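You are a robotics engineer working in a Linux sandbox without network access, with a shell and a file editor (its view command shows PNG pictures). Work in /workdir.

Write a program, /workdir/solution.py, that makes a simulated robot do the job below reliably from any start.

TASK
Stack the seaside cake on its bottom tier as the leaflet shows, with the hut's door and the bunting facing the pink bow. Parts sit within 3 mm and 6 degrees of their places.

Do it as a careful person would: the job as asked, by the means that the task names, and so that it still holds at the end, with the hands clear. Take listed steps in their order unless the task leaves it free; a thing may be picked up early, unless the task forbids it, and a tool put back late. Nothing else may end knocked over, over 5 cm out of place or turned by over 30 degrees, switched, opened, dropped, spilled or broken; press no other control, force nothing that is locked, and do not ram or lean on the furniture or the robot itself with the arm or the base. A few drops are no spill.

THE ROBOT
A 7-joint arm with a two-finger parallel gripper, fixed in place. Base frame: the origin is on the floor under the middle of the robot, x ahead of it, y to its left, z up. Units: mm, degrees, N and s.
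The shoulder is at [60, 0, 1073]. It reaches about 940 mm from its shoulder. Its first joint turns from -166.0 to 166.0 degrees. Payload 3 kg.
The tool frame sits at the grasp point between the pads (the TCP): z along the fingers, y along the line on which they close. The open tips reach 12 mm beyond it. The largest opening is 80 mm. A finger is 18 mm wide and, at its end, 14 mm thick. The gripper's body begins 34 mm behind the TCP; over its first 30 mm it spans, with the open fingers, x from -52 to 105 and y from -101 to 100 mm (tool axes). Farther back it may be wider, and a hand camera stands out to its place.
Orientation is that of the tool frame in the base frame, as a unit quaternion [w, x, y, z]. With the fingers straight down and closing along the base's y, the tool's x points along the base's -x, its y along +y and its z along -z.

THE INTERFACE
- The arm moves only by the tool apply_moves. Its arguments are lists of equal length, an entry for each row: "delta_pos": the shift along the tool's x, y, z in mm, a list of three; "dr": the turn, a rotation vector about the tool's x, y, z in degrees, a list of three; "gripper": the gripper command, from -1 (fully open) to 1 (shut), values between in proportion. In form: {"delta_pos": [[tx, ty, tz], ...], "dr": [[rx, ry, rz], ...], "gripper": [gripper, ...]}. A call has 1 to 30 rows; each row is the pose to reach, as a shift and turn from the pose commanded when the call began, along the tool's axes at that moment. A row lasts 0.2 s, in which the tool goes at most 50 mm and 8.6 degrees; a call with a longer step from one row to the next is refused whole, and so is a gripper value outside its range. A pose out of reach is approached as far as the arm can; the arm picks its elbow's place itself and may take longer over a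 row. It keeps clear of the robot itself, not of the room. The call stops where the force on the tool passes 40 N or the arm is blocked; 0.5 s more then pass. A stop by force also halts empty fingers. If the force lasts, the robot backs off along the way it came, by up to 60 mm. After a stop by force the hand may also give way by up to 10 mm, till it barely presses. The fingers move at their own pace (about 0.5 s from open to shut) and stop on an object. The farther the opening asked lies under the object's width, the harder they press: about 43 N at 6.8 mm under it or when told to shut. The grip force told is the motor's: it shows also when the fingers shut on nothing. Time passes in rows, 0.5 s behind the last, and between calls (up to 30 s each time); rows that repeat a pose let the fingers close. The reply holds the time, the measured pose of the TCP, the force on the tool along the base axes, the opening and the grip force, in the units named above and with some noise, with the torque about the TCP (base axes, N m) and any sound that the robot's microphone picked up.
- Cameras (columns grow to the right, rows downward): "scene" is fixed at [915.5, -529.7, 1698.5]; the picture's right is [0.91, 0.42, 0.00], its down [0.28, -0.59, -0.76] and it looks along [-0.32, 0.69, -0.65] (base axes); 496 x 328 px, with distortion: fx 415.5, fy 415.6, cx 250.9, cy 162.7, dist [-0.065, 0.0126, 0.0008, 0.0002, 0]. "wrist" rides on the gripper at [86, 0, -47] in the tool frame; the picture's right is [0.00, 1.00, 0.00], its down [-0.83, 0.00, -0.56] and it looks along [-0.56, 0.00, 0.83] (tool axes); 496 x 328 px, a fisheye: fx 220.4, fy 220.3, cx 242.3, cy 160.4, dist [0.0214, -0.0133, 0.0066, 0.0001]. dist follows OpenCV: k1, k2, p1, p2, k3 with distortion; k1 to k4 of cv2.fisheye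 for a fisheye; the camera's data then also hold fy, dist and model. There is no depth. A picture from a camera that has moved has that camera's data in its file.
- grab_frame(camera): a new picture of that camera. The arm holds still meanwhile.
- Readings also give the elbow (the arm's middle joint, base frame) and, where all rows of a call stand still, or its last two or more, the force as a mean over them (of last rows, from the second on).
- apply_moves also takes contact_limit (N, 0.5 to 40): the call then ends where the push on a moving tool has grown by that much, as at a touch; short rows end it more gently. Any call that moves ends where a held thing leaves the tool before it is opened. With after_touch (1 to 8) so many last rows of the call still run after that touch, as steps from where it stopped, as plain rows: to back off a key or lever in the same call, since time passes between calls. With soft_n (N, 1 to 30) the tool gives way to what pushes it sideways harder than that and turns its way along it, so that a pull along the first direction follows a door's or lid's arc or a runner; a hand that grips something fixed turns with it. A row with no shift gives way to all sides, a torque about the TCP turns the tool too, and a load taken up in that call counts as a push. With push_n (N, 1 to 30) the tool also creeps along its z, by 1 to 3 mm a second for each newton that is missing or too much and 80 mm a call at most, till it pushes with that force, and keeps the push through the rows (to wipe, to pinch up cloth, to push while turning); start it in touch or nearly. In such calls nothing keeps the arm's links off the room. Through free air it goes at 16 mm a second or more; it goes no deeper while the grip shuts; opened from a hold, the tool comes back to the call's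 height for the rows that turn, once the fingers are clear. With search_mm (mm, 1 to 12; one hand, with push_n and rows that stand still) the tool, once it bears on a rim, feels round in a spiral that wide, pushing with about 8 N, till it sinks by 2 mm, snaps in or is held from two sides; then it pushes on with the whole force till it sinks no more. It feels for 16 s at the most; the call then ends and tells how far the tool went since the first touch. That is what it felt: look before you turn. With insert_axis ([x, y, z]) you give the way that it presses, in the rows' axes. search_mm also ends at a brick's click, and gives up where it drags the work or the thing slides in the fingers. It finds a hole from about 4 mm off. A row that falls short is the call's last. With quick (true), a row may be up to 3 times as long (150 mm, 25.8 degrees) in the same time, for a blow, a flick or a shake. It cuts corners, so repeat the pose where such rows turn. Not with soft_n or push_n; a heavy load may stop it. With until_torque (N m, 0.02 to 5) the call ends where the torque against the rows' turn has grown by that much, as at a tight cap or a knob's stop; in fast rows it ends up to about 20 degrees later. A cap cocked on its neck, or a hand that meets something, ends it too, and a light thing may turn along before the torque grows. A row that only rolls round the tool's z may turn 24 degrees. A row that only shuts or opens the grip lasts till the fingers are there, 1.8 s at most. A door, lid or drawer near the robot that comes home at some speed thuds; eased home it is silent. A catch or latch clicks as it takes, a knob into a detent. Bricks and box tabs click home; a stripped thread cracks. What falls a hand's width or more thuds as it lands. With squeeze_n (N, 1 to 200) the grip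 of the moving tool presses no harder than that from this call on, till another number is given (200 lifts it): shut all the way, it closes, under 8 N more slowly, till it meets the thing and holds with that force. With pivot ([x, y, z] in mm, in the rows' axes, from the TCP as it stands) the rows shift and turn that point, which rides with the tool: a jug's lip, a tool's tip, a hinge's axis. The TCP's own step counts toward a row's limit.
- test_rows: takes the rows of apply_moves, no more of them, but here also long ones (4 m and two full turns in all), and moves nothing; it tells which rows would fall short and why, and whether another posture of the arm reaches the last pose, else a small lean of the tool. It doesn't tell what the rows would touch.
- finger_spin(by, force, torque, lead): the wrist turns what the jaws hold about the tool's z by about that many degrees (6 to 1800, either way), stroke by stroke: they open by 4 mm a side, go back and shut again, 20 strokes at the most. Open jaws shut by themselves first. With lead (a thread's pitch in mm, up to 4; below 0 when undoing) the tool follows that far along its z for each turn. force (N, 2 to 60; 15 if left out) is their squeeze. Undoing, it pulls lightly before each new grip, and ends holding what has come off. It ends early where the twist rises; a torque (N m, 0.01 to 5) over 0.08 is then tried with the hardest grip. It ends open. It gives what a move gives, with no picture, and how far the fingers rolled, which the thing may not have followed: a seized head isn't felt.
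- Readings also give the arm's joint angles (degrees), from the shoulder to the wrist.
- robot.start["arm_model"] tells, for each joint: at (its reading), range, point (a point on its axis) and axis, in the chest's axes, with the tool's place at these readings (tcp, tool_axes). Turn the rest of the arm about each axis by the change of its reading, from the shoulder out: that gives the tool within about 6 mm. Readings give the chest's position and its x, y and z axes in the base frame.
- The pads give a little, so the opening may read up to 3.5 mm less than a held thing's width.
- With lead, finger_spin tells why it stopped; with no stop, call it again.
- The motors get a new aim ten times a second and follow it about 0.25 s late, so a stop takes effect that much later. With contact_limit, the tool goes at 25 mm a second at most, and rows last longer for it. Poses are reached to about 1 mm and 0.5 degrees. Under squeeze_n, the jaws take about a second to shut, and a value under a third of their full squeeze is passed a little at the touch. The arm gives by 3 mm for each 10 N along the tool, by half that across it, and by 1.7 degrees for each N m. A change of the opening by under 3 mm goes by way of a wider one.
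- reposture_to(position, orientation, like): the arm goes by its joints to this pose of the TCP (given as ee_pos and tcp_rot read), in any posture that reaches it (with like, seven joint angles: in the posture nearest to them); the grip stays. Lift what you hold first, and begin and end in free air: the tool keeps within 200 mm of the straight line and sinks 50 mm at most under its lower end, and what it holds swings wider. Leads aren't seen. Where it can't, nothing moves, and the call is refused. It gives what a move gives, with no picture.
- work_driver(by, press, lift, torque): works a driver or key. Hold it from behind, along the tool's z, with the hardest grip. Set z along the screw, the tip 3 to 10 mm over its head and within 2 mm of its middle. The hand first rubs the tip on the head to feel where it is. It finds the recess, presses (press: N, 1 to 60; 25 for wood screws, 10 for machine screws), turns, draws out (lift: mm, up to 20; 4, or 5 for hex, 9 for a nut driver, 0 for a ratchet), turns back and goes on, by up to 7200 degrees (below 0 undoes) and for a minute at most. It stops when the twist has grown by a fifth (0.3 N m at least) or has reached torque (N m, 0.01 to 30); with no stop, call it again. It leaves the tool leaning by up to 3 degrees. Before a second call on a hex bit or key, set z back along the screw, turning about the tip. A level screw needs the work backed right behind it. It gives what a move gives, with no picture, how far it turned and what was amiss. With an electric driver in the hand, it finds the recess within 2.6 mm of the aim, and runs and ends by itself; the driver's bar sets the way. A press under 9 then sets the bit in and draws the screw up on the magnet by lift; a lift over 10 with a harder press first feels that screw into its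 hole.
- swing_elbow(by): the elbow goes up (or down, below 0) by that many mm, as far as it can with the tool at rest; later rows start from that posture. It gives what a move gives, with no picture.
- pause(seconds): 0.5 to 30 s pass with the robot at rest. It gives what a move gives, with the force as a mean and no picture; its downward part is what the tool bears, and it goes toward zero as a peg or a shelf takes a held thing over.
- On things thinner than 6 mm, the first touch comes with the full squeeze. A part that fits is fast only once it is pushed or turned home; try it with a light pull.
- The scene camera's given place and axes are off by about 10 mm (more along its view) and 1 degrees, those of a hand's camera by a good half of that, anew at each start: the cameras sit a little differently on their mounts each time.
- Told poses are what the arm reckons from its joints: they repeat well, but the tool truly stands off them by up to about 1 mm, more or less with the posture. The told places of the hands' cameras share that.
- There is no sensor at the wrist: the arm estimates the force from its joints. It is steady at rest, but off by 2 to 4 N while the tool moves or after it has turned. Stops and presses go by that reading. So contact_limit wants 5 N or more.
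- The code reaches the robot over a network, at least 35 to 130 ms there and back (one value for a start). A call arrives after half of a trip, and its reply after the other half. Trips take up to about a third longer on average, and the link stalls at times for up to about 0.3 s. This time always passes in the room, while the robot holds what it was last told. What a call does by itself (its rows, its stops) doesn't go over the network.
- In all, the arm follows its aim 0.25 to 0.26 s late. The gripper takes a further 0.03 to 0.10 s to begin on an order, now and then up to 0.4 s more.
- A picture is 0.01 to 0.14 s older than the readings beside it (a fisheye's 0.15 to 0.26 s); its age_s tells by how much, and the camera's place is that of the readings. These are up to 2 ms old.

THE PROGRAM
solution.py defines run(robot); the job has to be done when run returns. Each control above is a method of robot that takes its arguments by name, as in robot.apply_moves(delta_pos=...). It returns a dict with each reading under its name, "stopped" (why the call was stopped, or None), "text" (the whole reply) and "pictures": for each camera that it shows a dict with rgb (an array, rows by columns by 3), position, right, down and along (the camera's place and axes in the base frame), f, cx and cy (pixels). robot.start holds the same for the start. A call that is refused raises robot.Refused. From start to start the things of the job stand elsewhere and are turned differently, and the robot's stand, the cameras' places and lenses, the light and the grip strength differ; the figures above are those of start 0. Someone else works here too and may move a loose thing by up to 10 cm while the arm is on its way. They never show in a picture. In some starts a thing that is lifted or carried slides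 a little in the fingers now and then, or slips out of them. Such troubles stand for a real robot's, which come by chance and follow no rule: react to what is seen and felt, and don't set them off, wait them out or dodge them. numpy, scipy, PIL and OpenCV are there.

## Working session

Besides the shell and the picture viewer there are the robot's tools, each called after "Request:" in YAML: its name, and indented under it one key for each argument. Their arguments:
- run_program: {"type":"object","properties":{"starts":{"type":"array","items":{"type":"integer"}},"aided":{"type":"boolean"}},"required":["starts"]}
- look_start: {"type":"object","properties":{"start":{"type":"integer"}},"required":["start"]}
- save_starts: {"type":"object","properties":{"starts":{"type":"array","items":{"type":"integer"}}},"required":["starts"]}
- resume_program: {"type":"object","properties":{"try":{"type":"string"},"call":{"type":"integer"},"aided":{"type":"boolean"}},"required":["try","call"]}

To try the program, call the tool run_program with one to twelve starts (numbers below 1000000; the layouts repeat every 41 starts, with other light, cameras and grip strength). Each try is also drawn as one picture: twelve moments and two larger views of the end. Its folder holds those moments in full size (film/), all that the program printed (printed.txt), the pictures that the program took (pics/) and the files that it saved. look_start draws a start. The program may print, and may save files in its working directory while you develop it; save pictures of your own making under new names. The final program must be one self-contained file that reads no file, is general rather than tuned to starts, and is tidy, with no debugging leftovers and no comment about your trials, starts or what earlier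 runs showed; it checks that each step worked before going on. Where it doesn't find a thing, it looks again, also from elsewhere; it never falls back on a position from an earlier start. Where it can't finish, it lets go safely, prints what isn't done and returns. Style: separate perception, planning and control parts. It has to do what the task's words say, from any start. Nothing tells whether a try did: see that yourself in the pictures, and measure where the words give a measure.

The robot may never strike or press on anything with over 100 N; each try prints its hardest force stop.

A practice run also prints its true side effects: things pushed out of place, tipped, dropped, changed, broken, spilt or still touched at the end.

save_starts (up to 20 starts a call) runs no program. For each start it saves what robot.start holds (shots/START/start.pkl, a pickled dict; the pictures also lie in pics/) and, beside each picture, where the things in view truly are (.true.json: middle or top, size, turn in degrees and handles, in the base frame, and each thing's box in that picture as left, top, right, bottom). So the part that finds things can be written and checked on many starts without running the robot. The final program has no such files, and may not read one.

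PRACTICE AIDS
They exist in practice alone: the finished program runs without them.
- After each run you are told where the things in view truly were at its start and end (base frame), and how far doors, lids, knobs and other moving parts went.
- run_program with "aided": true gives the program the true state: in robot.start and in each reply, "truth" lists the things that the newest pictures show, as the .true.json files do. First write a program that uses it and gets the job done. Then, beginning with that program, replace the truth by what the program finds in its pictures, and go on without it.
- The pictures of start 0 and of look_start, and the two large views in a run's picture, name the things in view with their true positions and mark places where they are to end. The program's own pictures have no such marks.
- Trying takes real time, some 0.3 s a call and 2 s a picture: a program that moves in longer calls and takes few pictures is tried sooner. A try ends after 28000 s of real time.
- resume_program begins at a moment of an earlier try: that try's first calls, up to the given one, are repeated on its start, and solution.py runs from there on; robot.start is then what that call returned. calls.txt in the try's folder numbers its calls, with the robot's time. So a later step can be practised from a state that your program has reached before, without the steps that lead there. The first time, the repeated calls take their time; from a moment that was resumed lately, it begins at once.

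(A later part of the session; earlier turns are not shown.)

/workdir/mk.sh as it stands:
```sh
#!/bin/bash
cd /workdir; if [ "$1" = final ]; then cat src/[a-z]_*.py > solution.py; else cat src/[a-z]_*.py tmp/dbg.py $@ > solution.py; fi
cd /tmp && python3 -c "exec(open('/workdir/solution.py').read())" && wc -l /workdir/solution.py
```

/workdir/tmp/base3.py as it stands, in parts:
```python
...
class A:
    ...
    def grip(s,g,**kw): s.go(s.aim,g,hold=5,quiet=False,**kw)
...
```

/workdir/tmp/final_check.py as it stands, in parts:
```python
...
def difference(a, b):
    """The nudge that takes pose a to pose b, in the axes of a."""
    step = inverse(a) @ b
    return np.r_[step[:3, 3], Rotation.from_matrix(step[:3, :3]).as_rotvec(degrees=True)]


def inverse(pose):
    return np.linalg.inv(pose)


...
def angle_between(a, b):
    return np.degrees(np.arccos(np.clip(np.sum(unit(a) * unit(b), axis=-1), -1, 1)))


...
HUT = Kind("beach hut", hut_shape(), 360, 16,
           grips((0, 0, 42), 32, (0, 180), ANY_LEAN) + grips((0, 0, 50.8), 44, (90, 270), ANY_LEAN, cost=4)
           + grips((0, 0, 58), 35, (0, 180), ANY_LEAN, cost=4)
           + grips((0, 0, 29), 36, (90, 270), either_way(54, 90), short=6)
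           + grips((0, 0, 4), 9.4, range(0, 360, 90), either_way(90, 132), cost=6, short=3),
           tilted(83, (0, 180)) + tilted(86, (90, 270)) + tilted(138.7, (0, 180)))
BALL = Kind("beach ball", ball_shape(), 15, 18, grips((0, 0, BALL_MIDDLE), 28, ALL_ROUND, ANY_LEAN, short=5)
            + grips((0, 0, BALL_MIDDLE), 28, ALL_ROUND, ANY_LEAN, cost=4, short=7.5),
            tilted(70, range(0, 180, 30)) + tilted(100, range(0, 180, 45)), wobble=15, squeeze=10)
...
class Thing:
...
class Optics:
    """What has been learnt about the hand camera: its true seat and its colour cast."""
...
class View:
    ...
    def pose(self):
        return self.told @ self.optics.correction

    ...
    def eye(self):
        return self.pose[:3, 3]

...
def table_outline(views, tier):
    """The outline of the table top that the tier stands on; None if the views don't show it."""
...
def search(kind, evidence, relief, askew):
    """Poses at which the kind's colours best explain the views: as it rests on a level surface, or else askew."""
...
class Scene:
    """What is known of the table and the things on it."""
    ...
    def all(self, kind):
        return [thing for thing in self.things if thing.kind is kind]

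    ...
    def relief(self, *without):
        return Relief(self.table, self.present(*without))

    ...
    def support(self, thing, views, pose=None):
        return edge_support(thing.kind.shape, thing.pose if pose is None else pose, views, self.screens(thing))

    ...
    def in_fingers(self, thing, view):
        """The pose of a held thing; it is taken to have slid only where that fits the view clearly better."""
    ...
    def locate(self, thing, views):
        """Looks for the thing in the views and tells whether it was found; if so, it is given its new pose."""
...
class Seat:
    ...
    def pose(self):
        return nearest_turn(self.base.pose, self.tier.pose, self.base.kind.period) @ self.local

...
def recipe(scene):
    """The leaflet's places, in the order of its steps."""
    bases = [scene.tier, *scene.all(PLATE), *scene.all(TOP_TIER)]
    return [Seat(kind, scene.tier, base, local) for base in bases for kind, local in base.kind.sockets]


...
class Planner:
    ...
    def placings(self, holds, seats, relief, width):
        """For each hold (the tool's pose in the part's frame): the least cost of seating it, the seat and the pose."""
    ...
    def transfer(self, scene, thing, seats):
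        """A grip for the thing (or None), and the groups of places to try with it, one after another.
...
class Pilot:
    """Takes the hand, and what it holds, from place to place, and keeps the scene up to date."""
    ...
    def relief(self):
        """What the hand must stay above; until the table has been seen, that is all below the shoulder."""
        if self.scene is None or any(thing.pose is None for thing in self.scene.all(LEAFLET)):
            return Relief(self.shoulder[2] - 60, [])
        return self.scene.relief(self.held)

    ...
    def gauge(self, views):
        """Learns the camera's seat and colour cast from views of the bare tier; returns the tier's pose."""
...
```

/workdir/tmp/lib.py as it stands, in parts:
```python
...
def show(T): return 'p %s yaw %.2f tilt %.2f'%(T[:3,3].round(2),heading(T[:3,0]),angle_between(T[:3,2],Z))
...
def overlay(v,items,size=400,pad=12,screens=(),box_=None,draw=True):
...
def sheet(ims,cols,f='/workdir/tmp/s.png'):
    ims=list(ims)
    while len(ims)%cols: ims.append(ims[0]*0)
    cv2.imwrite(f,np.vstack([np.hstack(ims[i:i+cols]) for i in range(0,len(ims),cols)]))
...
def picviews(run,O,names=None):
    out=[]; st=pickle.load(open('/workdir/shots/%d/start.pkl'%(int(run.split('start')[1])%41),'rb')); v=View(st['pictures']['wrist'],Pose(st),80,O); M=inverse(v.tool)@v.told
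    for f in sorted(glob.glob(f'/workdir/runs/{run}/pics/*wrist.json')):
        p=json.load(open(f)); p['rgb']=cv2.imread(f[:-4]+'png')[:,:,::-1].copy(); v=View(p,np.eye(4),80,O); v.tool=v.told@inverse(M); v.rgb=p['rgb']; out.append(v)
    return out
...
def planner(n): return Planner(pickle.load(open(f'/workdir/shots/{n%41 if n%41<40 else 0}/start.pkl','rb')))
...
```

```bash
cd /workdir && cat src/[a-z]_*.py > tmp/final_check.py && python3 - <<'EOF'
import ast,re,collections
src=open('/workdir/tmp/final_check.py').read(); t=ast.parse(src)
defs=set()
for n in ast.walk(t):
    if isinstance(n,(ast.FunctionDef,ast.ClassDef)): defs.add(n.name)
    elif isinstance(n,ast.Name) and isinstance(n.ctx,ast.Store): defs.add(n.id)
    elif isinstance(n,ast.Attribute) and isinstance(n.ctx,ast.Store): defs.add(n.attr)
    elif isinstance(n,ast.alias): defs.add(n.asname or n.name)
    elif isinstance(n,ast.arg): defs.add(n.arg)
loads=collections.Counter()
for n in ast.walk(t):
    if isinstance(n,ast.Name) and isinstance(n.ctx,ast.Load): loads[n.id]+=1
    elif isinstance(n,ast.Attribute) and isinstance(n.ctx,ast.Load): loads[n.attr]+=1
print('unused',sorted(d for d in defs if not loads[d]))
for f in ast.walk(t):
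    if isinstance(f,ast.FunctionDef):
        st={n.id for n in ast.walk(f) if isinstance(n,ast.Name) and isinstance(n.ctx,ast.Store)}|{a.arg for a in f.args.args}
        ld={n.id for n in ast.walk(f) if isinstance(n,ast.Name) and isinstance(n.ctx,ast.Load)}
        u=st-ld-{'_','self'}
        if u: print(f.name,u)
print('long',[i+1 for i,l in enumerate(src.split('\n')) if len(l)>120])
print([l.strip() for l in src.split('\n') if re.search(r'\bopen\(|pickle|truth|print\(',l)])
EOF
```

```text
unused ['_', '__init__', 'run']
long []
['print(f"Setback: {setback}.")', 'print(f"The {seat.kind.name} seems to have left its place.")', 'print(f"Not done: {\', \'.join(undone)}." if undone else "The cake is stacked.")']
```

```bash
cd /workdir && ./mk.sh final && cp solution.py tmp/final_060.py
```

```text
2074 /workdir/solution.py
```

Request:
run_program:
  starts: [40,1001,1004,1007,1010,1013,1016,1019,1022,1025,1028,1031]
  aided: false

```text
start 40: the program ran to its end; ended at 619 s after 396 calls; force stops 0; side effects: none; picture: runs/060_start40/film.png
truly, at the start (base frame, mm): bottom tier middle [236.0, 627.0, 780.0], turned 90.0 degrees; cake pillar middle [-27.0, 463.0, 801.0], turned 0.0 degrees; cake pillar middle [37.0, 463.0, 801.0], turned 0.0 degrees; cake pillar middle [-27.0, 527.0, 801.0], turned 0.0 degrees; cake pillar middle [37.0, 527.0, 801.0], turned 0.0 degrees; separator plate middle [3.0, 668.0, 763.0], turned -12.0 degrees; top tier middle [431.0, 676.0, 796.0], turned 104.0 degrees; beach hut middle [317.0, 463.0, 775.0], turned 7.0 degrees; beach ball middle [591.0, 583.0, 762.0], turned 167.0 degrees; bunting arch middle [485.0, 546.0, 799.0], turned 0.0 degrees
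truly, at the end (base frame, mm): bottom tier middle [236.0, 626.0, 780.0], turned 90.0 degrees; cake pillar middle [274.0, 664.0, 839.0], turned 88.0 degrees; cake pillar middle [197.0, 588.0, 839.0], turned 88.0 degrees; cake pillar middle [274.0, 588.0, 839.0], turned 87.0 degrees; separator plate middle [236.0, 626.0, 911.0], turned 180.0 degrees; top tier middle [235.0, 625.0, 957.0], turned -90.0 degrees; beach hut middle [236.0, 626.0, 839.0], turned 90.0 degrees; bunting arch middle [236.0, 625.0, 998.0], turned 90.0 degrees
The cake is stacked.

start 1001: the program ran to its end; ended at 578 s after 378 calls; force stops 0; side effects: none; picture: runs/060_start1001/film.png
truly, at the start (base frame, mm): bottom tier middle [528.0, 313.0, 780.0], turned -38.0 degrees; cake pillar middle [273.0, 382.0, 801.0], turned -45.0 degrees; cake pillar middle [318.0, 337.0, 801.0], turned -45.0 degrees; cake pillar middle [318.0, 427.0, 801.0], turned -45.0 degrees; cake pillar middle [363.0, 382.0, 801.0], turned -45.0 degrees; separator plate middle [383.0, 557.0, 763.0], turned 100.0 degrees; top tier middle [733.0, 217.0, 796.0], turned -126.0 degrees; beach hut middle [617.0, -24.0, 775.0], turned 80.0 degrees; beach ball middle [492.0, 106.0, 762.0], turned 127.0 degrees; bunting arch middle [694.0, 79.0, 799.0], turned -45.0 degrees
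truly, at the end (base frame, mm): bottom tier middle [529.0, 313.0, 780.0], turned -39.0 degrees; cake pillar middle [523.0, 366.0, 839.0], turned -158.0 degrees; cake pillar middle [475.0, 307.0, 839.0], turned -150.0 degrees; cake pillar middle [535.0, 260.0, 839.0], turned 140.0 degrees; separator plate middle [529.0, 313.0, 911.0], turned -128.0 degrees; top tier middle [529.0, 313.0, 957.0], turned 142.0 degrees; beach hut middle [529.0, 313.0, 839.0], turned -39.0 degrees; beach ball middle [583.0, 270.0, 824.0], turned 68.0 degrees; bunting arch middle [528.0, 313.0, 998.0], turned -38.0 degrees
The cake is stacked.

start 1004: the program ran to its end; ended at 580 s after 388 calls; force stops 0; side effects: none; picture: runs/060_start1004/film.png
truly, at the start (base frame, mm): bottom tier middle [236.0, 600.0, 780.0], turned -46.0 degrees; cake pillar middle [-27.0, 513.0, 801.0], turned 0.0 degrees; cake pillar middle [37.0, 513.0, 801.0], turned 0.0 degrees; cake pillar middle [-27.0, 577.0, 801.0], turned 0.0 degrees; cake pillar middle [37.0, 577.0, 801.0], turned 0.0 degrees; separator plate middle [-127.0, 721.0, 763.0], turned -27.0 degrees; top tier middle [493.0, 739.0, 796.0], turned -21.0 degrees; beach hut middle [618.0, 601.0, 775.0], turned -79.0 degrees; beach ball middle [441.0, 526.0, 768.0], turned -1.0 degrees; bunting arch middle [485.0, 596.0, 799.0], turned 0.0 degrees
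truly, at the end (base frame, mm): bottom tier middle [237.0, 599.0, 780.0], turned -47.0 degrees; cake pillar middle [290.0, 597.0, 839.0], turned -48.0 degrees; cake pillar middle [235.0, 545.0, 839.0], turned -47.0 degrees; cake pillar middle [183.0, 600.0, 839.0], turned -47.0 degrees; separator plate middle [237.0, 599.0, 911.0], turned 134.0 degrees; top tier middle [237.0, 599.0, 957.0], turned 134.0 degrees; beach hut middle [237.0, 599.0, 839.0], turned -47.0 degrees; beach ball middle [284.0, 549.0, 824.0], turned 75.0 degrees; bunting arch middle [236.0, 598.0, 998.0], turned -46.0 degrees
The cake is stacked.

start 1007: the program ran to its end; ended at 664 s after 416 calls; force stops 0; side effects: none; picture: runs/060_start1007/film.png
truly, at the start (base frame, mm): bottom tier middle [220.0, 600.0, 780.0], turned 90.0 degrees; cake pillar middle [-27.0, 513.0, 801.0], turned 0.0 degrees; cake pillar middle [37.0, 513.0, 801.0], turned 0.0 degrees; cake pillar middle [-27.0, 577.0, 801.0], turned 0.0 degrees; cake pillar middle [37.0, 577.0, 801.0], turned 0.0 degrees; separator plate middle [-70.0, 701.0, 763.0], turned -69.0 degrees; top tier middle [448.0, 799.0, 796.0], turned 110.0 degrees; beach hut middle [405.0, 451.0, 775.0], turned 17.0 degrees; beach ball middle [256.0, 757.0, 762.0], turned -64.0 degrees; bunting arch middle [485.0, 596.0, 799.0], turned 0.0 degrees
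truly, at the end (base frame, mm): bottom tier middle [220.0, 600.0, 780.0], turned 90.0 degrees; cake pillar middle [258.0, 638.0, 839.0], turned 88.0 degrees; cake pillar middle [182.0, 561.0, 839.0], turned 91.0 degrees; cake pillar middle [258.0, 562.0, 839.0], turned 91.0 degrees; separator plate middle [219.0, 599.0, 911.0], turned -180.0 degrees; top tier middle [219.0, 599.0, 957.0], turned -90.0 degrees; beach hut middle [220.0, 600.0, 839.0], turned 90.0 degrees; beach ball middle [220.0, 669.0, 824.0], turned 135.0 degrees; bunting arch middle [219.0, 598.0, 997.0], turned 90.0 degrees
Setback: the separator plate slipped out of the fingers.
The cake is stacked.

start 1010: the program ran to its end; ended at 576 s after 395 calls; force stops 0; side effects: none; picture: runs/060_start1010/film.png
truly, at the start (base frame, mm): bottom tier middle [596.0, 367.0, 780.0], turned -90.0 degrees; cake pillar middle [463.0, 627.0, 801.0], turned -90.0 degrees; cake pillar middle [463.0, 563.0, 801.0], turned -90.0 degrees; cake pillar middle [527.0, 627.0, 801.0], turned -90.0 degrees; cake pillar middle [527.0, 563.0, 801.0], turned -90.0 degrees; separator plate middle [677.0, 572.0, 763.0], turned 90.0 degrees; top tier middle [751.0, 116.0, 796.0], turned 43.0 degrees; beach hut middle [647.0, -5.0, 775.0], turned 22.0 degrees; beach ball middle [418.0, 273.0, 762.0], turned 68.0 degrees; bunting arch middle [546.0, 115.0, 799.0], turned -90.0 degrees
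truly, at the end (base frame, mm): bottom tier middle [596.0, 367.0, 780.0], turned -90.0 degrees; cake pillar middle [557.0, 405.0, 839.0], turned -180.0 degrees; cake pillar middle [634.0, 405.0, 839.0], turned -177.0 degrees; cake pillar middle [558.0, 328.0, 839.0], turned 178.0 degrees; cake pillar middle [634.0, 329.0, 839.0], turned -176.0 degrees; separator plate middle [596.0, 367.0, 911.0], turned 0.0 degrees; top tier middle [596.0, 367.0, 957.0], turned 90.0 degrees; beach hut middle [596.0, 367.0, 839.0], turned -90.0 degrees; beach ball middle [596.0, 298.0, 824.0], turned -45.0 degrees; bunting arch middle [597.0, 367.0, 998.0], turned -90.0 degrees
The cake is stacked.

start 1013: the program ran to its end; ended at 265 s after 153 calls; force stops 0; side effects: none; picture: runs/060_start1013/film.png
truly, at the start (base frame, mm): bottom tier middle [216.0, 510.0, 780.0], turned 61.0 degrees; cake pillar middle [-27.0, 463.0, 801.0], turned 0.0 degrees; cake pillar middle [37.0, 463.0, 801.0], turned 0.0 degrees; cake pillar middle [-27.0, 527.0, 801.0], turned 0.0 degrees; cake pillar middle [37.0, 527.0, 801.0], turned 0.0 degrees; separator plate middle [-39.0, 676.0, 763.0], turned 179.0 degrees; top tier middle [382.0, 750.0, 796.0], turned 130.0 degrees; beach hut middle [423.0, 403.0, 775.0], turned 102.0 degrees; beach ball middle [518.0, 399.0, 762.0], turned -138.0 degrees; bunting arch middle [485.0, 546.0, 799.0], turned 0.0 degrees
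truly, at the end (base frame, mm): bottom tier middle [216.0, 510.0, 780.0], turned 61.0 degrees; cake pillar middle [-27.0, 463.0, 801.0], turned 0.0 degrees; cake pillar middle [37.0, 463.0, 801.0], turned 0.0 degrees; cake pillar middle [-27.0, 527.0, 801.0], turned 0.0 degrees; cake pillar middle [37.0, 527.0, 801.0], turned 0.0 degrees; separator plate middle [-39.0, 676.0, 763.0], turned 179.0 degrees; top tier middle [382.0, 750.0, 796.0], turned 130.0 degrees; beach hut middle [216.0, 510.0, 839.0], turned 61.0 degrees; beach ball middle [129.0, 453.0, 772.0], turned -56.0 degrees; bunting arch middle [485.0, 546.0, 799.0], turned 0.0 degrees
Setback: the beach ball has shifted in the fingers.
Setback: the beach ball cannot be put down as it is held.
Setback: the beach ball cannot be put down as it is held.
Setback: the beach ball cannot be put down as it is held.
Setback: the beach ball cannot be put down as it is held.
Setback: the beach ball cannot be put down as it is held.
Not done: beach ball, cake pillar, cake pillar, cake pillar, cake pillar, separator plate, top tier, bunting arch.

start 1016: the program ran to its end; ended at 622 s after 387 calls; force stops 0; side effects: none; picture: runs/060_start1016/film.png
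truly, at the start (base frame, mm): bottom tier middle [561.0, 362.0, 780.0], turned 67.0 degrees; cake pillar middle [308.0, 488.0, 801.0], turned -45.0 degrees; cake pillar middle [354.0, 443.0, 801.0], turned -45.0 degrees; cake pillar middle [354.0, 533.0, 801.0], turned -45.0 degrees; cake pillar middle [399.0, 488.0, 801.0], turned -45.0 degrees; separator plate middle [398.0, 681.0, 763.0], turned 162.0 degrees; top tier middle [812.0, 246.0, 796.0], turned -48.0 degrees; beach hut middle [771.0, 455.0, 775.0], turned -159.0 degrees; beach ball middle [700.0, 41.0, 762.0], turned 19.0 degrees; bunting arch middle [729.0, 185.0, 799.0], turned -45.0 degrees
truly, at the end (base frame, mm): bottom tier middle [561.0, 362.0, 780.0], turned 67.0 degrees; cake pillar middle [541.0, 412.0, 839.0], turned 68.0 degrees; cake pillar middle [511.0, 342.0, 839.0], turned 88.0 degrees; cake pillar middle [581.0, 312.0, 839.0], turned 62.0 degrees; separator plate middle [561.0, 362.0, 911.0], turned 157.0 degrees; top tier middle [561.0, 363.0, 957.0], turned 67.0 degrees; beach hut middle [561.0, 362.0, 839.0], turned 67.0 degrees; beach ball middle [588.0, 426.0, 824.0], turned -9.0 degrees; bunting arch middle [563.0, 362.0, 998.0], turned 67.0 degrees
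The cake is stacked.

start 1019: the program ran to its end; ended at 626 s after 409 calls; force stops 0; side effects: none; picture: runs/060_start1019/film.png
truly, at the start (base frame, mm): bottom tier middle [311.0, 553.0, 780.0], turned -55.0 degrees; cake pillar middle [25.0, 629.0, 801.0], turned -45.0 degrees; cake pillar middle [70.0, 584.0, 801.0], turned -45.0 degrees; cake pillar middle [70.0, 675.0, 801.0], turned -45.0 degrees; cake pillar middle [116.0, 629.0, 801.0], turned -45.0 degrees; separator plate middle [152.0, 788.0, 763.0], turned 32.0 degrees; top tier middle [587.0, 348.0, 796.0], turned 126.0 degrees; beach hut middle [403.0, 181.0, 775.0], turned 99.0 degrees; beach ball middle [603.0, 535.0, 762.0], turned 35.0 degrees; bunting arch middle [446.0, 326.0, 799.0], turned -45.0 degrees
truly, at the end (base frame, mm): bottom tier middle [311.0, 553.0, 780.0], turned -55.0 degrees; cake pillar middle [364.0, 543.0, 839.0], turned -117.0 degrees; cake pillar middle [321.0, 606.0, 839.0], turned -107.0 degrees; cake pillar middle [301.0, 499.0, 839.0], turned -146.0 degrees; cake pillar middle [258.0, 562.0, 839.0], turned -123.0 degrees; separator plate middle [311.0, 553.0, 911.0], turned -145.0 degrees; top tier middle [311.0, 553.0, 957.0], turned 125.0 degrees; beach hut middle [311.0, 553.0, 839.0], turned -55.0 degrees; beach ball middle [350.0, 496.0, 824.0], turned -40.0 degrees; bunting arch middle [312.0, 553.0, 998.0], turned -55.0 degrees
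Setback: the cake pillar slipped out of the fingers.
The cake is stacked.

start 1022: the program ran to its end; ended at 617 s after 403 calls; force stops 0; side effects: none; picture: runs/060_start1022/film.png
truly, at the start (base frame, mm): bottom tier middle [232.0, 652.0, 780.0], turned 35.0 degrees; cake pillar middle [-77.0, 513.0, 801.0], turned 0.0 degrees; cake pillar middle [-13.0, 513.0, 801.0], turned 0.0 degrees; cake pillar middle [-77.0, 577.0, 801.0], turned 0.0 degrees; cake pillar middle [-13.0, 577.0, 801.0], turned 0.0 degrees; separator plate middle [-62.0, 712.0, 763.0], turned 2.0 degrees; top tier middle [576.0, 628.0, 796.0], turned -77.0 degrees; beach hut middle [435.0, 452.0, 775.0], turned 93.0 degrees; beach ball middle [311.0, 467.0, 762.0], turned -29.0 degrees; bunting arch middle [435.0, 596.0, 799.0], turned 0.0 degrees
truly, at the end (base frame, mm): bottom tier middle [231.0, 651.0, 780.0], turned 35.0 degrees; cake pillar middle [284.0, 643.0, 839.0], turned 35.0 degrees; cake pillar middle [241.0, 705.0, 839.0], turned 36.0 degrees; cake pillar middle [222.0, 598.0, 839.0], turned 50.0 degrees; cake pillar middle [178.0, 660.0, 839.0], turned 93.0 degrees; separator plate middle [232.0, 652.0, 911.0], turned -55.0 degrees; top tier middle [232.0, 653.0, 957.0], turned -145.0 degrees; beach hut middle [231.0, 652.0, 839.0], turned 35.0 degrees; beach ball middle [288.0, 691.0, 824.0], turned -56.0 degrees; bunting arch middle [233.0, 652.0, 998.0], turned 35.0 degrees
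Setback: the bunting arch doesn't sit in its place.
The cake is stacked.

start 1025: the program ran to its end; ended at 653 s after 436 calls; force stops 0; side effects: none; picture: runs/060_start1025/film.png
truly, at the start (base frame, mm): bottom tier middle [463.0, 381.0, 780.0], turned -54.0 degrees; cake pillar middle [238.0, 488.0, 801.0], turned -45.0 degrees; cake pillar middle [283.0, 443.0, 801.0], turned -45.0 degrees; cake pillar middle [283.0, 533.0, 801.0], turned -45.0 degrees; cake pillar middle [328.0, 488.0, 801.0], turned -45.0 degrees; separator plate middle [376.0, 640.0, 763.0], turned -116.0 degrees; top tier middle [795.0, 255.0, 796.0], turned 84.0 degrees; beach hut middle [583.0, 85.0, 775.0], turned 121.0 degrees; beach ball middle [680.0, 351.0, 762.0], turned -107.0 degrees; bunting arch middle [658.0, 185.0, 799.0], turned -45.0 degrees
truly, at the end (base frame, mm): bottom tier middle [462.0, 380.0, 780.0], turned -54.0 degrees; cake pillar middle [515.0, 372.0, 839.0], turned -51.0 degrees; cake pillar middle [453.0, 327.0, 839.0], turned -47.0 degrees; cake pillar middle [409.0, 389.0, 839.0], turned -54.0 degrees; separator plate middle [463.0, 381.0, 911.0], turned -144.0 degrees; top tier middle [463.0, 381.0, 957.0], turned 125.0 degrees; beach hut middle [462.0, 380.0, 839.0], turned -54.0 degrees; beach ball middle [503.0, 324.0, 824.0], turned 6.0 degrees; bunting arch middle [464.0, 381.0, 998.0], turned -55.0 degrees
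Setback: the cake pillar slipped out of the fingers.
Setback: the cake pillar slipped out of the fingers.
The cake is stacked.

start 1028: the program ran to its end; ended at 663 s after 394 calls; force stops 0; side effects: none; picture: runs/060_start1028/film.png
truly, at the start (base frame, mm): bottom tier middle [209.0, 578.0, 780.0], turned -11.0 degrees; cake pillar middle [-27.0, 513.0, 801.0], turned 0.0 degrees; cake pillar middle [37.0, 513.0, 801.0], turned 0.0 degrees; cake pillar middle [-27.0, 577.0, 801.0], turned 0.0 degrees; cake pillar middle [37.0, 577.0, 801.0], turned 0.0 degrees; separator plate middle [-34.0, 695.0, 763.0], turned 4.0 degrees; top tier middle [385.0, 813.0, 796.0], turned 127.0 degrees; beach hut middle [600.0, 487.0, 775.0], turned 3.0 degrees; beach ball middle [397.0, 606.0, 762.0], turned 27.0 degrees; bunting arch middle [485.0, 596.0, 799.0], turned 0.0 degrees
truly, at the end (base frame, mm): bottom tier middle [209.0, 577.0, 780.0], turned -11.0 degrees; cake pillar middle [178.0, 621.0, 839.0], turned -7.0 degrees; cake pillar middle [164.0, 547.0, 839.0], turned -4.0 degrees; cake pillar middle [239.0, 533.0, 839.0], turned 73.0 degrees; separator plate middle [209.0, 577.0, 911.0], turned 169.0 degrees; top tier middle [209.0, 578.0, 957.0], turned 169.0 degrees; beach hut middle [209.0, 578.0, 839.0], turned -11.0 degrees; beach ball middle [276.0, 565.0, 824.0], turned 169.0 degrees; bunting arch middle [209.0, 578.0, 998.0], turned -11.0 degrees
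The cake is stacked.

start 1031: the program ran to its end; ended at 646 s after 401 calls; force stops 0; side effects: none; picture: runs/060_start1031/film.png
truly, at the start (base frame, mm): bottom tier middle [335.0, 441.0, 780.0], turned -144.0 degrees; cake pillar middle [96.0, 559.0, 801.0], turned -45.0 degrees; cake pillar middle [141.0, 513.0, 801.0], turned -45.0 degrees; cake pillar middle [141.0, 604.0, 801.0], turned -45.0 degrees; cake pillar middle [187.0, 559.0, 801.0], turned -45.0 degrees; separator plate middle [238.0, 728.0, 763.0], turned -113.0 degrees; top tier middle [578.0, 530.0, 796.0], turned -62.0 degrees; beach hut middle [670.0, 275.0, 775.0], turned -40.0 degrees; beach ball middle [546.0, 123.0, 762.0], turned -120.0 degrees; bunting arch middle [517.0, 255.0, 799.0], turned -45.0 degrees
truly, at the end (base frame, mm): bottom tier middle [335.0, 440.0, 780.0], turned -143.0 degrees; cake pillar middle [388.0, 433.0, 839.0], turned 171.0 degrees; cake pillar middle [343.0, 494.0, 839.0], turned 129.0 degrees; cake pillar middle [327.0, 387.0, 839.0], turned 126.0 degrees; cake pillar middle [281.0, 449.0, 839.0], turned -157.0 degrees; separator plate middle [335.0, 441.0, 911.0], turned 37.0 degrees; top tier middle [335.0, 441.0, 957.0], turned -143.0 degrees; beach ball middle [279.0, 400.0, 824.0], turned 81.0 degrees; bunting arch middle [335.0, 442.0, 998.0], turned -143.0 degrees
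The cake is stacked.
```

View /workdir/runs/060_start1013/film.png

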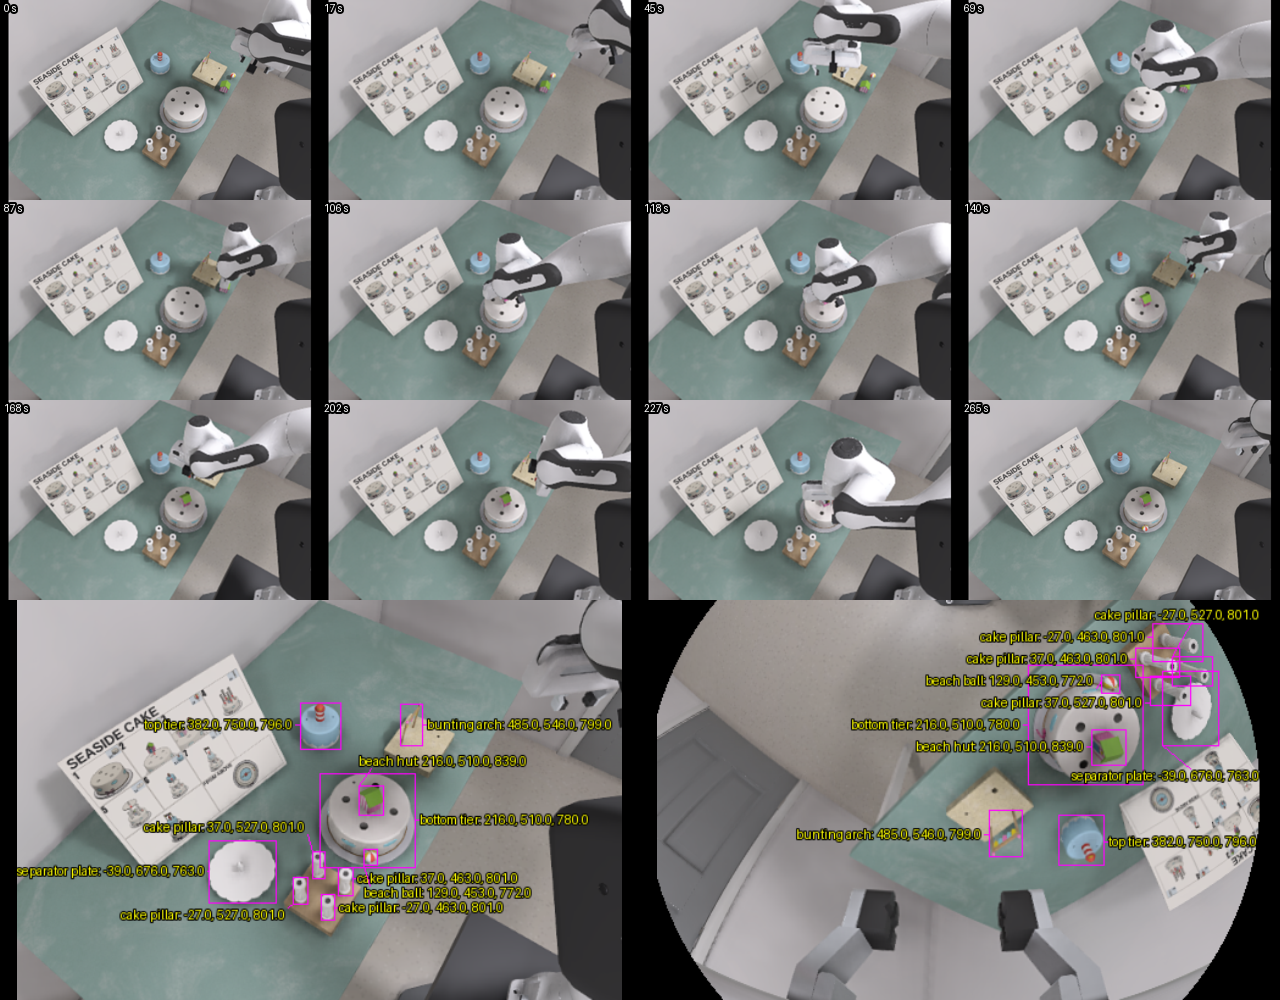

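```bash
cd /workdir && ls runs/060_start1013 runs/060_start1013/pics | head -80 | tr '\n' ' '; echo; sed -n 60,125p runs/060_start1013/calls.txt | cut -c1-130; cat tmp/mkres.py; cat tmp/tr.sh
```

```text
runs/060_start1013: calls.txt film film.png pics printed.txt solution.py  runs/060_start1013/pics: 000_scene.json 000_scene.png 000_wrist.json 000_wrist.png 004_wrist.json 004_wrist.png 009_wrist.json 009_wrist.png 014_wrist.json 014_wrist.png 019_wrist.json 019_wrist.png 024_wrist.json 024_wrist.png 029_wrist.json 029_wrist.png 034_wrist.json 034_wrist.png 039_wrist.json 039_wrist.png 043_wrist.json 043_wrist.png 050_wrist.json 050_wrist.png 055_wrist.json 055_wrist.png 061_wrist.json 061_wrist.png 072_wrist.json 072_wrist.png 076_wrist.json 076_wrist.png 094_wrist.json 094_wrist.png 100_wrist.json 100_wrist.png 105_wrist.json 105_wrist.png 111_wrist.json 111_wrist.png 123_wrist.json 123_wrist.png 129_wrist.json 129_wrist.png 133_wrist.json 133_wrist.png 138_wrist.json 138_wrist.png 142_wrist.json 142_wrist.png 147_wrist.json 147_wrist.png 151_wrist.json 151_wrist.png 155_wrist.json 155_wrist.png 160_wrist.json 160_wrist.png 164_wrist.json 164_wrist.png 169_wrist.json 169_wrist.png 182_wrist.json 182_wrist.png 
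60 107.5 s apply_moves
61 108.3 s apply_moves
62 108.5 s grab_frame
63 109.5 s apply_moves
64 110.8 s apply_moves
65 112.0 s apply_moves
66 113.3 s apply_moves
67 114.5 s apply_moves
68 115.8 s apply_moves
69 117.0 s apply_moves
70 118.3 s apply_moves
71 121.3 s apply_moves
72 122.3 s apply_moves
73 123.5 s apply_moves
74 124.6 s apply_moves
75 126.7 s apply_moves
76 127.5 s apply_moves
77 127.6 s grab_frame
78 128.9 s apply_moves
79 132.3 s apply_moves
80 133.5 s reposture_to
81 134.3 s apply_moves
82 134.4 s grab_frame
83 137.8 s apply_moves
84 139.2 s reposture_to
85 140.1 s apply_moves
86 140.2 s grab_frame
87 146.6 s apply_moves
88 147.6 s reposture_to
89 149.9 s apply_moves
90 150.7 s apply_moves
91 150.8 s grab_frame
92 154.8 s apply_moves
93 157.8 s apply_moves
94 159.1 s apply_moves
95 160.7 s apply_moves
96 167.9 s apply_moves
97 170.4 s apply_moves
98 172.8 s reposture_to
99 173.7 s apply_moves
100 174.5 s apply_moves
101 174.7 s grab_frame
102 176.7 s apply_moves
103 181.4 s apply_moves
104 182.6 s reposture_to
105 183.4 s apply_moves
106 183.6 s grab_frame
107 186.7 s apply_moves
108 188.2 s reposture_to
109 189.0 s apply_moves
110 189.1 s grab_frame
111 191.5 s apply_moves
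112 192.3 s reposture_to
113 193.2 s apply_moves
114 193.3 s grab_frame
115 196.5 s apply_moves
116 198.0 s reposture_to
117 198.8 s apply_moves
118 199.0 s grab_frame
119 201.0 s apply_moves
120 201.8 s reposture_to
121 202.7 s apply_moves
122 202.8 s grab_frame
123 205.9 s apply_moves
124 207.5 s reposture_to
125 208.3 s apply_moves
# usage: mkres.py RUN VIEW  -> tmp/res.py (practice shim that restores what the program knew at that view)
import sys; AA=sys.argv[1:]; sys.argv=sys.argv[:1]
exec(open('/workdir/tmp/lib.py').read())
import base64
d=runlog(AA[0])[int(AA[1])]; n=int(AA[0].split('start')[1])%41
st=pickle.load(open(f'/workdir/shots/{n}/start.pkl','rb'))
tl=lambda a: None if a is None else np.asarray(a).tolist()
D=dict(corr=tl(d['corr']),cast=tl(d['cast']),table=float(d['scene']['table']),outline=tl(d['scene']['outline']),things=[(k,tl(p)) for k,p in d['scene']['things']],held=d['held'],model=json.loads(json.dumps(st['arm_model'],default=tl)))
open('/workdir/tmp/res.py','w').write('''# ---- practice only: resume
D = %r
def run(robot):
    robot.start.setdefault('arm_model', D['model'])
    if 'wrist' not in robot.start.get('pictures', {}): robot.start['pictures'] = robot.grab_frame(camera='wrist')['pictures']
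    robot.start['pictures'].setdefault('scene', None)
    b = Builder(robot); p = b.pilot; K = {k.name: k for k in (TIER, FOAM, RACK, LEAFLET, *PARTS)}
    p.optics.correction, p.optics.cast = np.array(D['corr']), np.array(D['cast'])
    sc = p.scene = Scene(np.array(D['things'][0][1]), ConvexHull(np.array(D['outline']))); sc.table = D['table']
    sc.things += [Thing(K[k], None if T is None else np.array(T)) for k, T in D['things'][1:]]
    b.seats = recipe(sc); b.arm.asked_opening = b.arm.opening
    if D['held']: p.held = sc.things[D['held']]; p.in_hand = inverse(b.arm.pose) @ p.held.pose; b.arm.asked_opening = 0; b.grip = Grip(inverse(p.in_hand), b.arm.opening, 0)
    for s in b.seats:
        s.filled = next((t for t in sc.present(p.held) if t.kind is s.kind and s.holds(t)), None)
        if s.filled: b.pressed_home.add(s.filled)
    if p.held: b.places = [b.open_seats()]
    HOOK(b)
    print('undone', b.build())
def HOOK(b): pass
''' % D)
import re
for l in open(f'/workdir/runs/{AA[0]}/calls.txt'):
    if 'grab_frame' in l and abs(float(l.split()[1])-d['t'])<1.5: print(l.strip())
#!/bin/bash
# trace without the routine lines, from the first trouble on
awk '/SETBACK|GONE|DOUBT|rake|follow|False/ {on=1} on' /workdir/runs/$1/trace.txt | grep -v -E "^ *[0-9.]+ (sight|press|gauge|picked|released)" | grep -v "'seat')" | sed 's/np.float64//' | cut -c1-${3:-160} | head -${2:-30}
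```

```bash
cd /workdir && cat > tmp/q17.py <<'EOF'
exec(open('/workdir/tmp/lib.py').read())
r='/workdir/runs/060_start1013/pics/'
ims=[cv2.imread(r+f'{n}_wrist.png') for n in ('100','105','111','123','129','133')]
sheet(ims,3)
EOF
python3 tmp/q17.py; sed -n 126,160p runs/060_start1013/calls.txt | tr '\n' ';'
```

```text
126 208.5 s grab_frame;127 210.3 s apply_moves;128 211.2 s reposture_to;129 212.2 s apply_moves;130 212.3 s grab_frame;131 215.4 s apply_moves;132 217.0 s reposture_to;133 217.8 s apply_moves;134 217.9 s grab_frame;135 219.9 s apply_moves;136 220.7 s reposture_to;137 221.6 s apply_moves;138 221.7 s grab_frame;139 224.9 s apply_moves;140 226.4 s reposture_to;141 227.2 s apply_moves;142 227.3 s grab_frame;143 235.0 s apply_moves;144 241.7 s apply_moves;145 248.3 s apply_moves;146 254.4 s apply_moves;147 255.7 s apply_moves;148 256.8 s apply_moves;149 258.6 s apply_moves;150 262.5 s apply_moves;151 264.1 s reposture_to;152 264.9 s apply_moves;153 265.1 s grab_frame;
```

View /workdir/tmp/s.png

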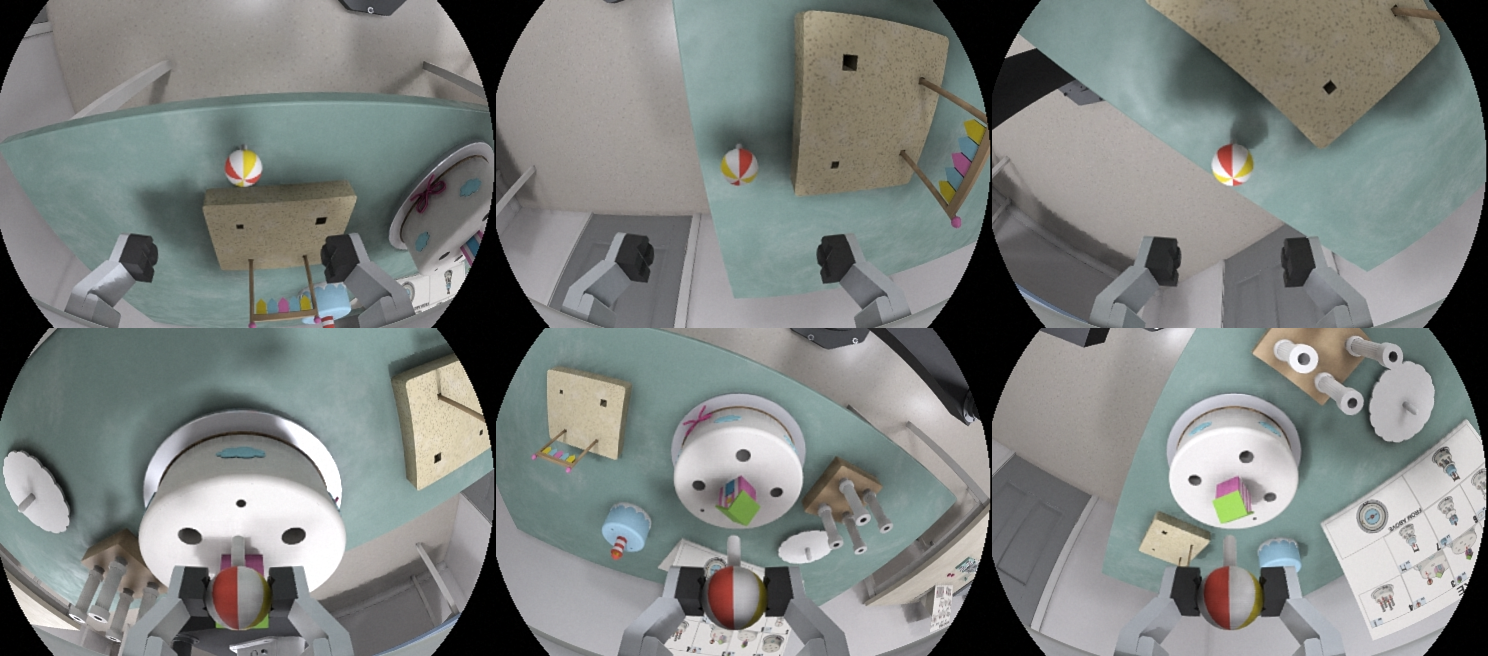

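```bash
cd /workdir && cat > tmp/q17.py <<'EOF'
exec(open('/workdir/tmp/lib.py').read())
run='060_start1013'; O=Optics(); vs=picviews(run,O)
names=[f.split('/')[-1][:3] for f in sorted(glob.glob(f'/workdir/runs/{run}/pics/*wrist.json'))]; V=dict(zip(names,vs))
class P: optics=O
ov=[V[n] for n in ('004','009','014')]; cl=[V[n] for n in ('019','024','029','034','039')]
tier=Pilot.gauge(P,ov); tier=Pilot.gauge(P,cl+ov); print(show(tier),difference(np.eye(4),O.correction).round(2))
sc=Scene(tier,table_outline(ov,tier)); sc.things+=[Thing(k) for k in Pilot.STOCK]
for th in sc.things[1:]: sc.locate(th,ov+cl[:2])
seats=recipe(sc); hut=sc.all(HUT)[0]; hut.pose=seats[0].pose; ball=sc.all(BALL)[0]
print(sc.locate(ball,[V['100'],V['105']]),show(ball.pose))
pl=planner(1013); grip,places=pl.transfer(sc,ball,[seats[1]]); print(grip.cost,grip.width,difference(np.eye(4),grip.pose).round(1),'lean',angle_between(grip.pose[:3,2],-Z),len(places),[len(p) for p in places][:8])
print('tool at 111',difference(V['111'].tool,ball.pose@grip.pose).round(1))
v=V['123']; v.opening=27.5; start=ball.pose
ball.pose=v.tool@inverse(grip.pose); print('planned',show(ball.pose),sc.support(ball,[v]),'seat',show(seats[1].pose))
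a=overlay(v,[(BALL.shape,ball.pose)],pad=30)
p=sc.in_fingers(ball,v); print('fitted',show(p),sc.support(ball,[v],p),difference(np.eye(4),inverse(v.tool)@p@grip.pose).round(1))
b=overlay(v,[(BALL.shape,p)],pad=30); c=overlay(v,[(BALL.shape,p)],pad=30,draw=False); sheet([a,b,c],3)
pickle.dump(dict(corr=O.correction,cast=O.cast,things=[(t.kind.name,t.pose) for t in sc.things],table=sc.table,outline=sc.outline.points[sc.outline.vertices],p=p,tool=v.tool,grip=grip.pose,start=start),open('/workdir/tmp/s1013.pkl','wb'))
rel=sc.relief(ball)
for nm,hold in (('planned',grip.pose),('fitted',inverse(p)@v.tool)):
    print(nm,[round(float(pl.placings(hold[None],g,rel,27.5)[0][0]),1) for g in places[:8]])
EOF
OMP_NUM_THREADS=1 python3 tmp/q17.py
```

```text
p [216.98 509.16 740.96] yaw 60.99 tilt 0.00 [ 2.79 -2.    3.1  -0.7  -0.35  0.32]
True p [517.85 396.81 740.99] yaw 131.75 tilt 0.00
0.28005409001944614 28 [  0.   -0.   35.8 180.   -0.   -0. ] lean 0.003211163789968518 6 [1, 1, 24, 24, 24, 24]
tool at 111 [-0.3  0.3 69.3 -0.1 -0.3  0.1]
planned p [249.7  570.14 848.66] yaw 61.01 tilt 0.57 0.28477644267489816 seat p [250.44 569.5  802.96] yaw 60.99 tilt 0.00
fitted p [252.09 574.15 855.07] yaw 61.66 tilt 11.58 0.8605582558933808 [-2.1  0.5 -5.7  0.6 11.  -0.7]
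planned [-20.4, 0.2, 1.5, 2.1, 2.3, 1.5]
fitted [inf, inf, inf, inf, inf, inf]
```

View /workdir/tmp/s.png

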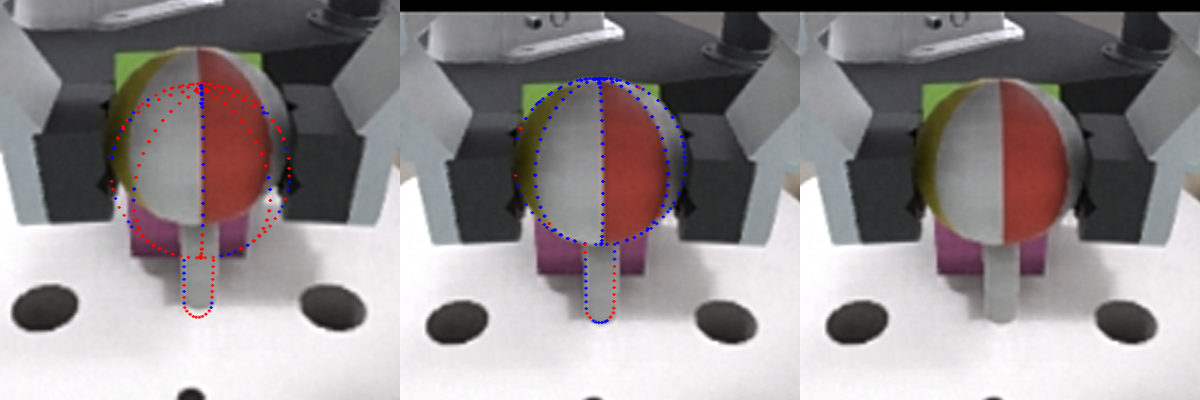

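```bash
cd /workdir && python3 - <<'EOF'
import glob,re,numpy as np,collections
np.set_printoptions(suppress=True,linewidth=200)
R=collections.defaultdict(list)
for f in sorted(glob.glob('/workdir/runs/0[3-5]*/trace.txt')):
    cur=None
    for l in open(f):
        m=re.search(r'picked (.*) v',l)
        if m: cur=m[1]; continue
        m=re.search(r'sight \d+ hand \[(.*?)\]',l)
        if m and cur:
            R[cur].append((f.split('/')[3],np.array(m[1].split(),float))); cur=None
for k,v in R.items():
    A=np.array([a for _,a in v]); big=[(n,a) for n,a in v if np.abs(a[:3]).max()>3.2 or np.abs(a[3:5]).max()>5]
    print(k,len(v),'std',A.std(0).round(1),'big',len(big))
    if k in ('beach ball','beach hut'):
        for n,a in big[-12:]: print('   ',n,a)
for lo,hi in (('030','051'),('058','060')):
    A=np.array([a for n,a in R['beach ball'] if lo<=n[:3]<hi]); print(lo,len(A),np.median(A,0),np.percentile(np.abs(A),90,axis=0).round(1))
EOF
```

```text
beach hut 159 std [0.9 0.4 2.3 0.2 2.5 0.2] big 9
    035_start301 [ 0.3  0.5 10.2  0.1  8.9 -0.2]
    038_start330 [ 1.2 -0.4  9.1 -0.  11.2  0.1]
    038_start331 [ 0.4  0.2  9.4 -0.1  1.8  0.1]
    039_start344 [ 0.  -0.4  9.7  0.  -1.8 -0.1]
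    044_start395 [-0.5 -0.2  9.6  0.1  8.6  0. ]
    045_start360 [ -6.1   0.2  11.    0.1 -13.1   0.4]
    048_start375 [-0.1  0.1  8.8 -0.1 -2.9 -0.4]
    048_start378 [ 2.9 -0.1 11.7  0.2 18.4  0.9]
    050_start394 [ -3.1   0.    5.7   0.5 -11.3   0.1]
beach ball 148 std [0.9 0.4 1.1 1.4 1.  2.2] big 9
    030_start215 [-1.2  0.3  3.3  2.3  1.1 -8.8]
    034_start301 [ -5.5   0.9  -0.4   2.7  -2.7 -13.6]
    038_start321 [-1.6  0.   4.4 -0.   0.8 -1.8]
    039_start342 [ -7.1   0.9  -1.1   9.6  -7.4 -13.7]
    048_start378 [-1.6  0.2  6.7 -1.5  1.2 -3.5]
    050_start388 [-1.3 -0.1  3.5 -0.3  1.2  1.4]
    052_start390 [ 0.4  0.1  1.3 -5.4  0.1  2.1]
    057_start384 [-2.  -0.5  6.2 -1.5  0.6  1.5]
    059_start417 [ 2.1 -0.8  1.5 -5.4 -1.8  3.5]
cake pillar 540 std [0.4 0.4 2.  0.4 0.3 0.1] big 11
separator plate 135 std [0.5 0.4 1.7 0.1 0.2 0.2] big 1
top tier 169 std [1.  0.4 1.8 0.3 4.2 0.9] big 22
bunting arch 137 std [0.5 0.4 0.5 0.8 1.1 0.4] big 2
030 120 [-0.3  0.2 -0.1 -0.1  0.5  0. ] [0.9 0.6 0.6 1.6 1.1 1.4]
058 23 [-0.1  0.2  0.  -0.2  0.4 -0.2] [0.9 0.8 0.5 1.2 0.8 1.6]
```

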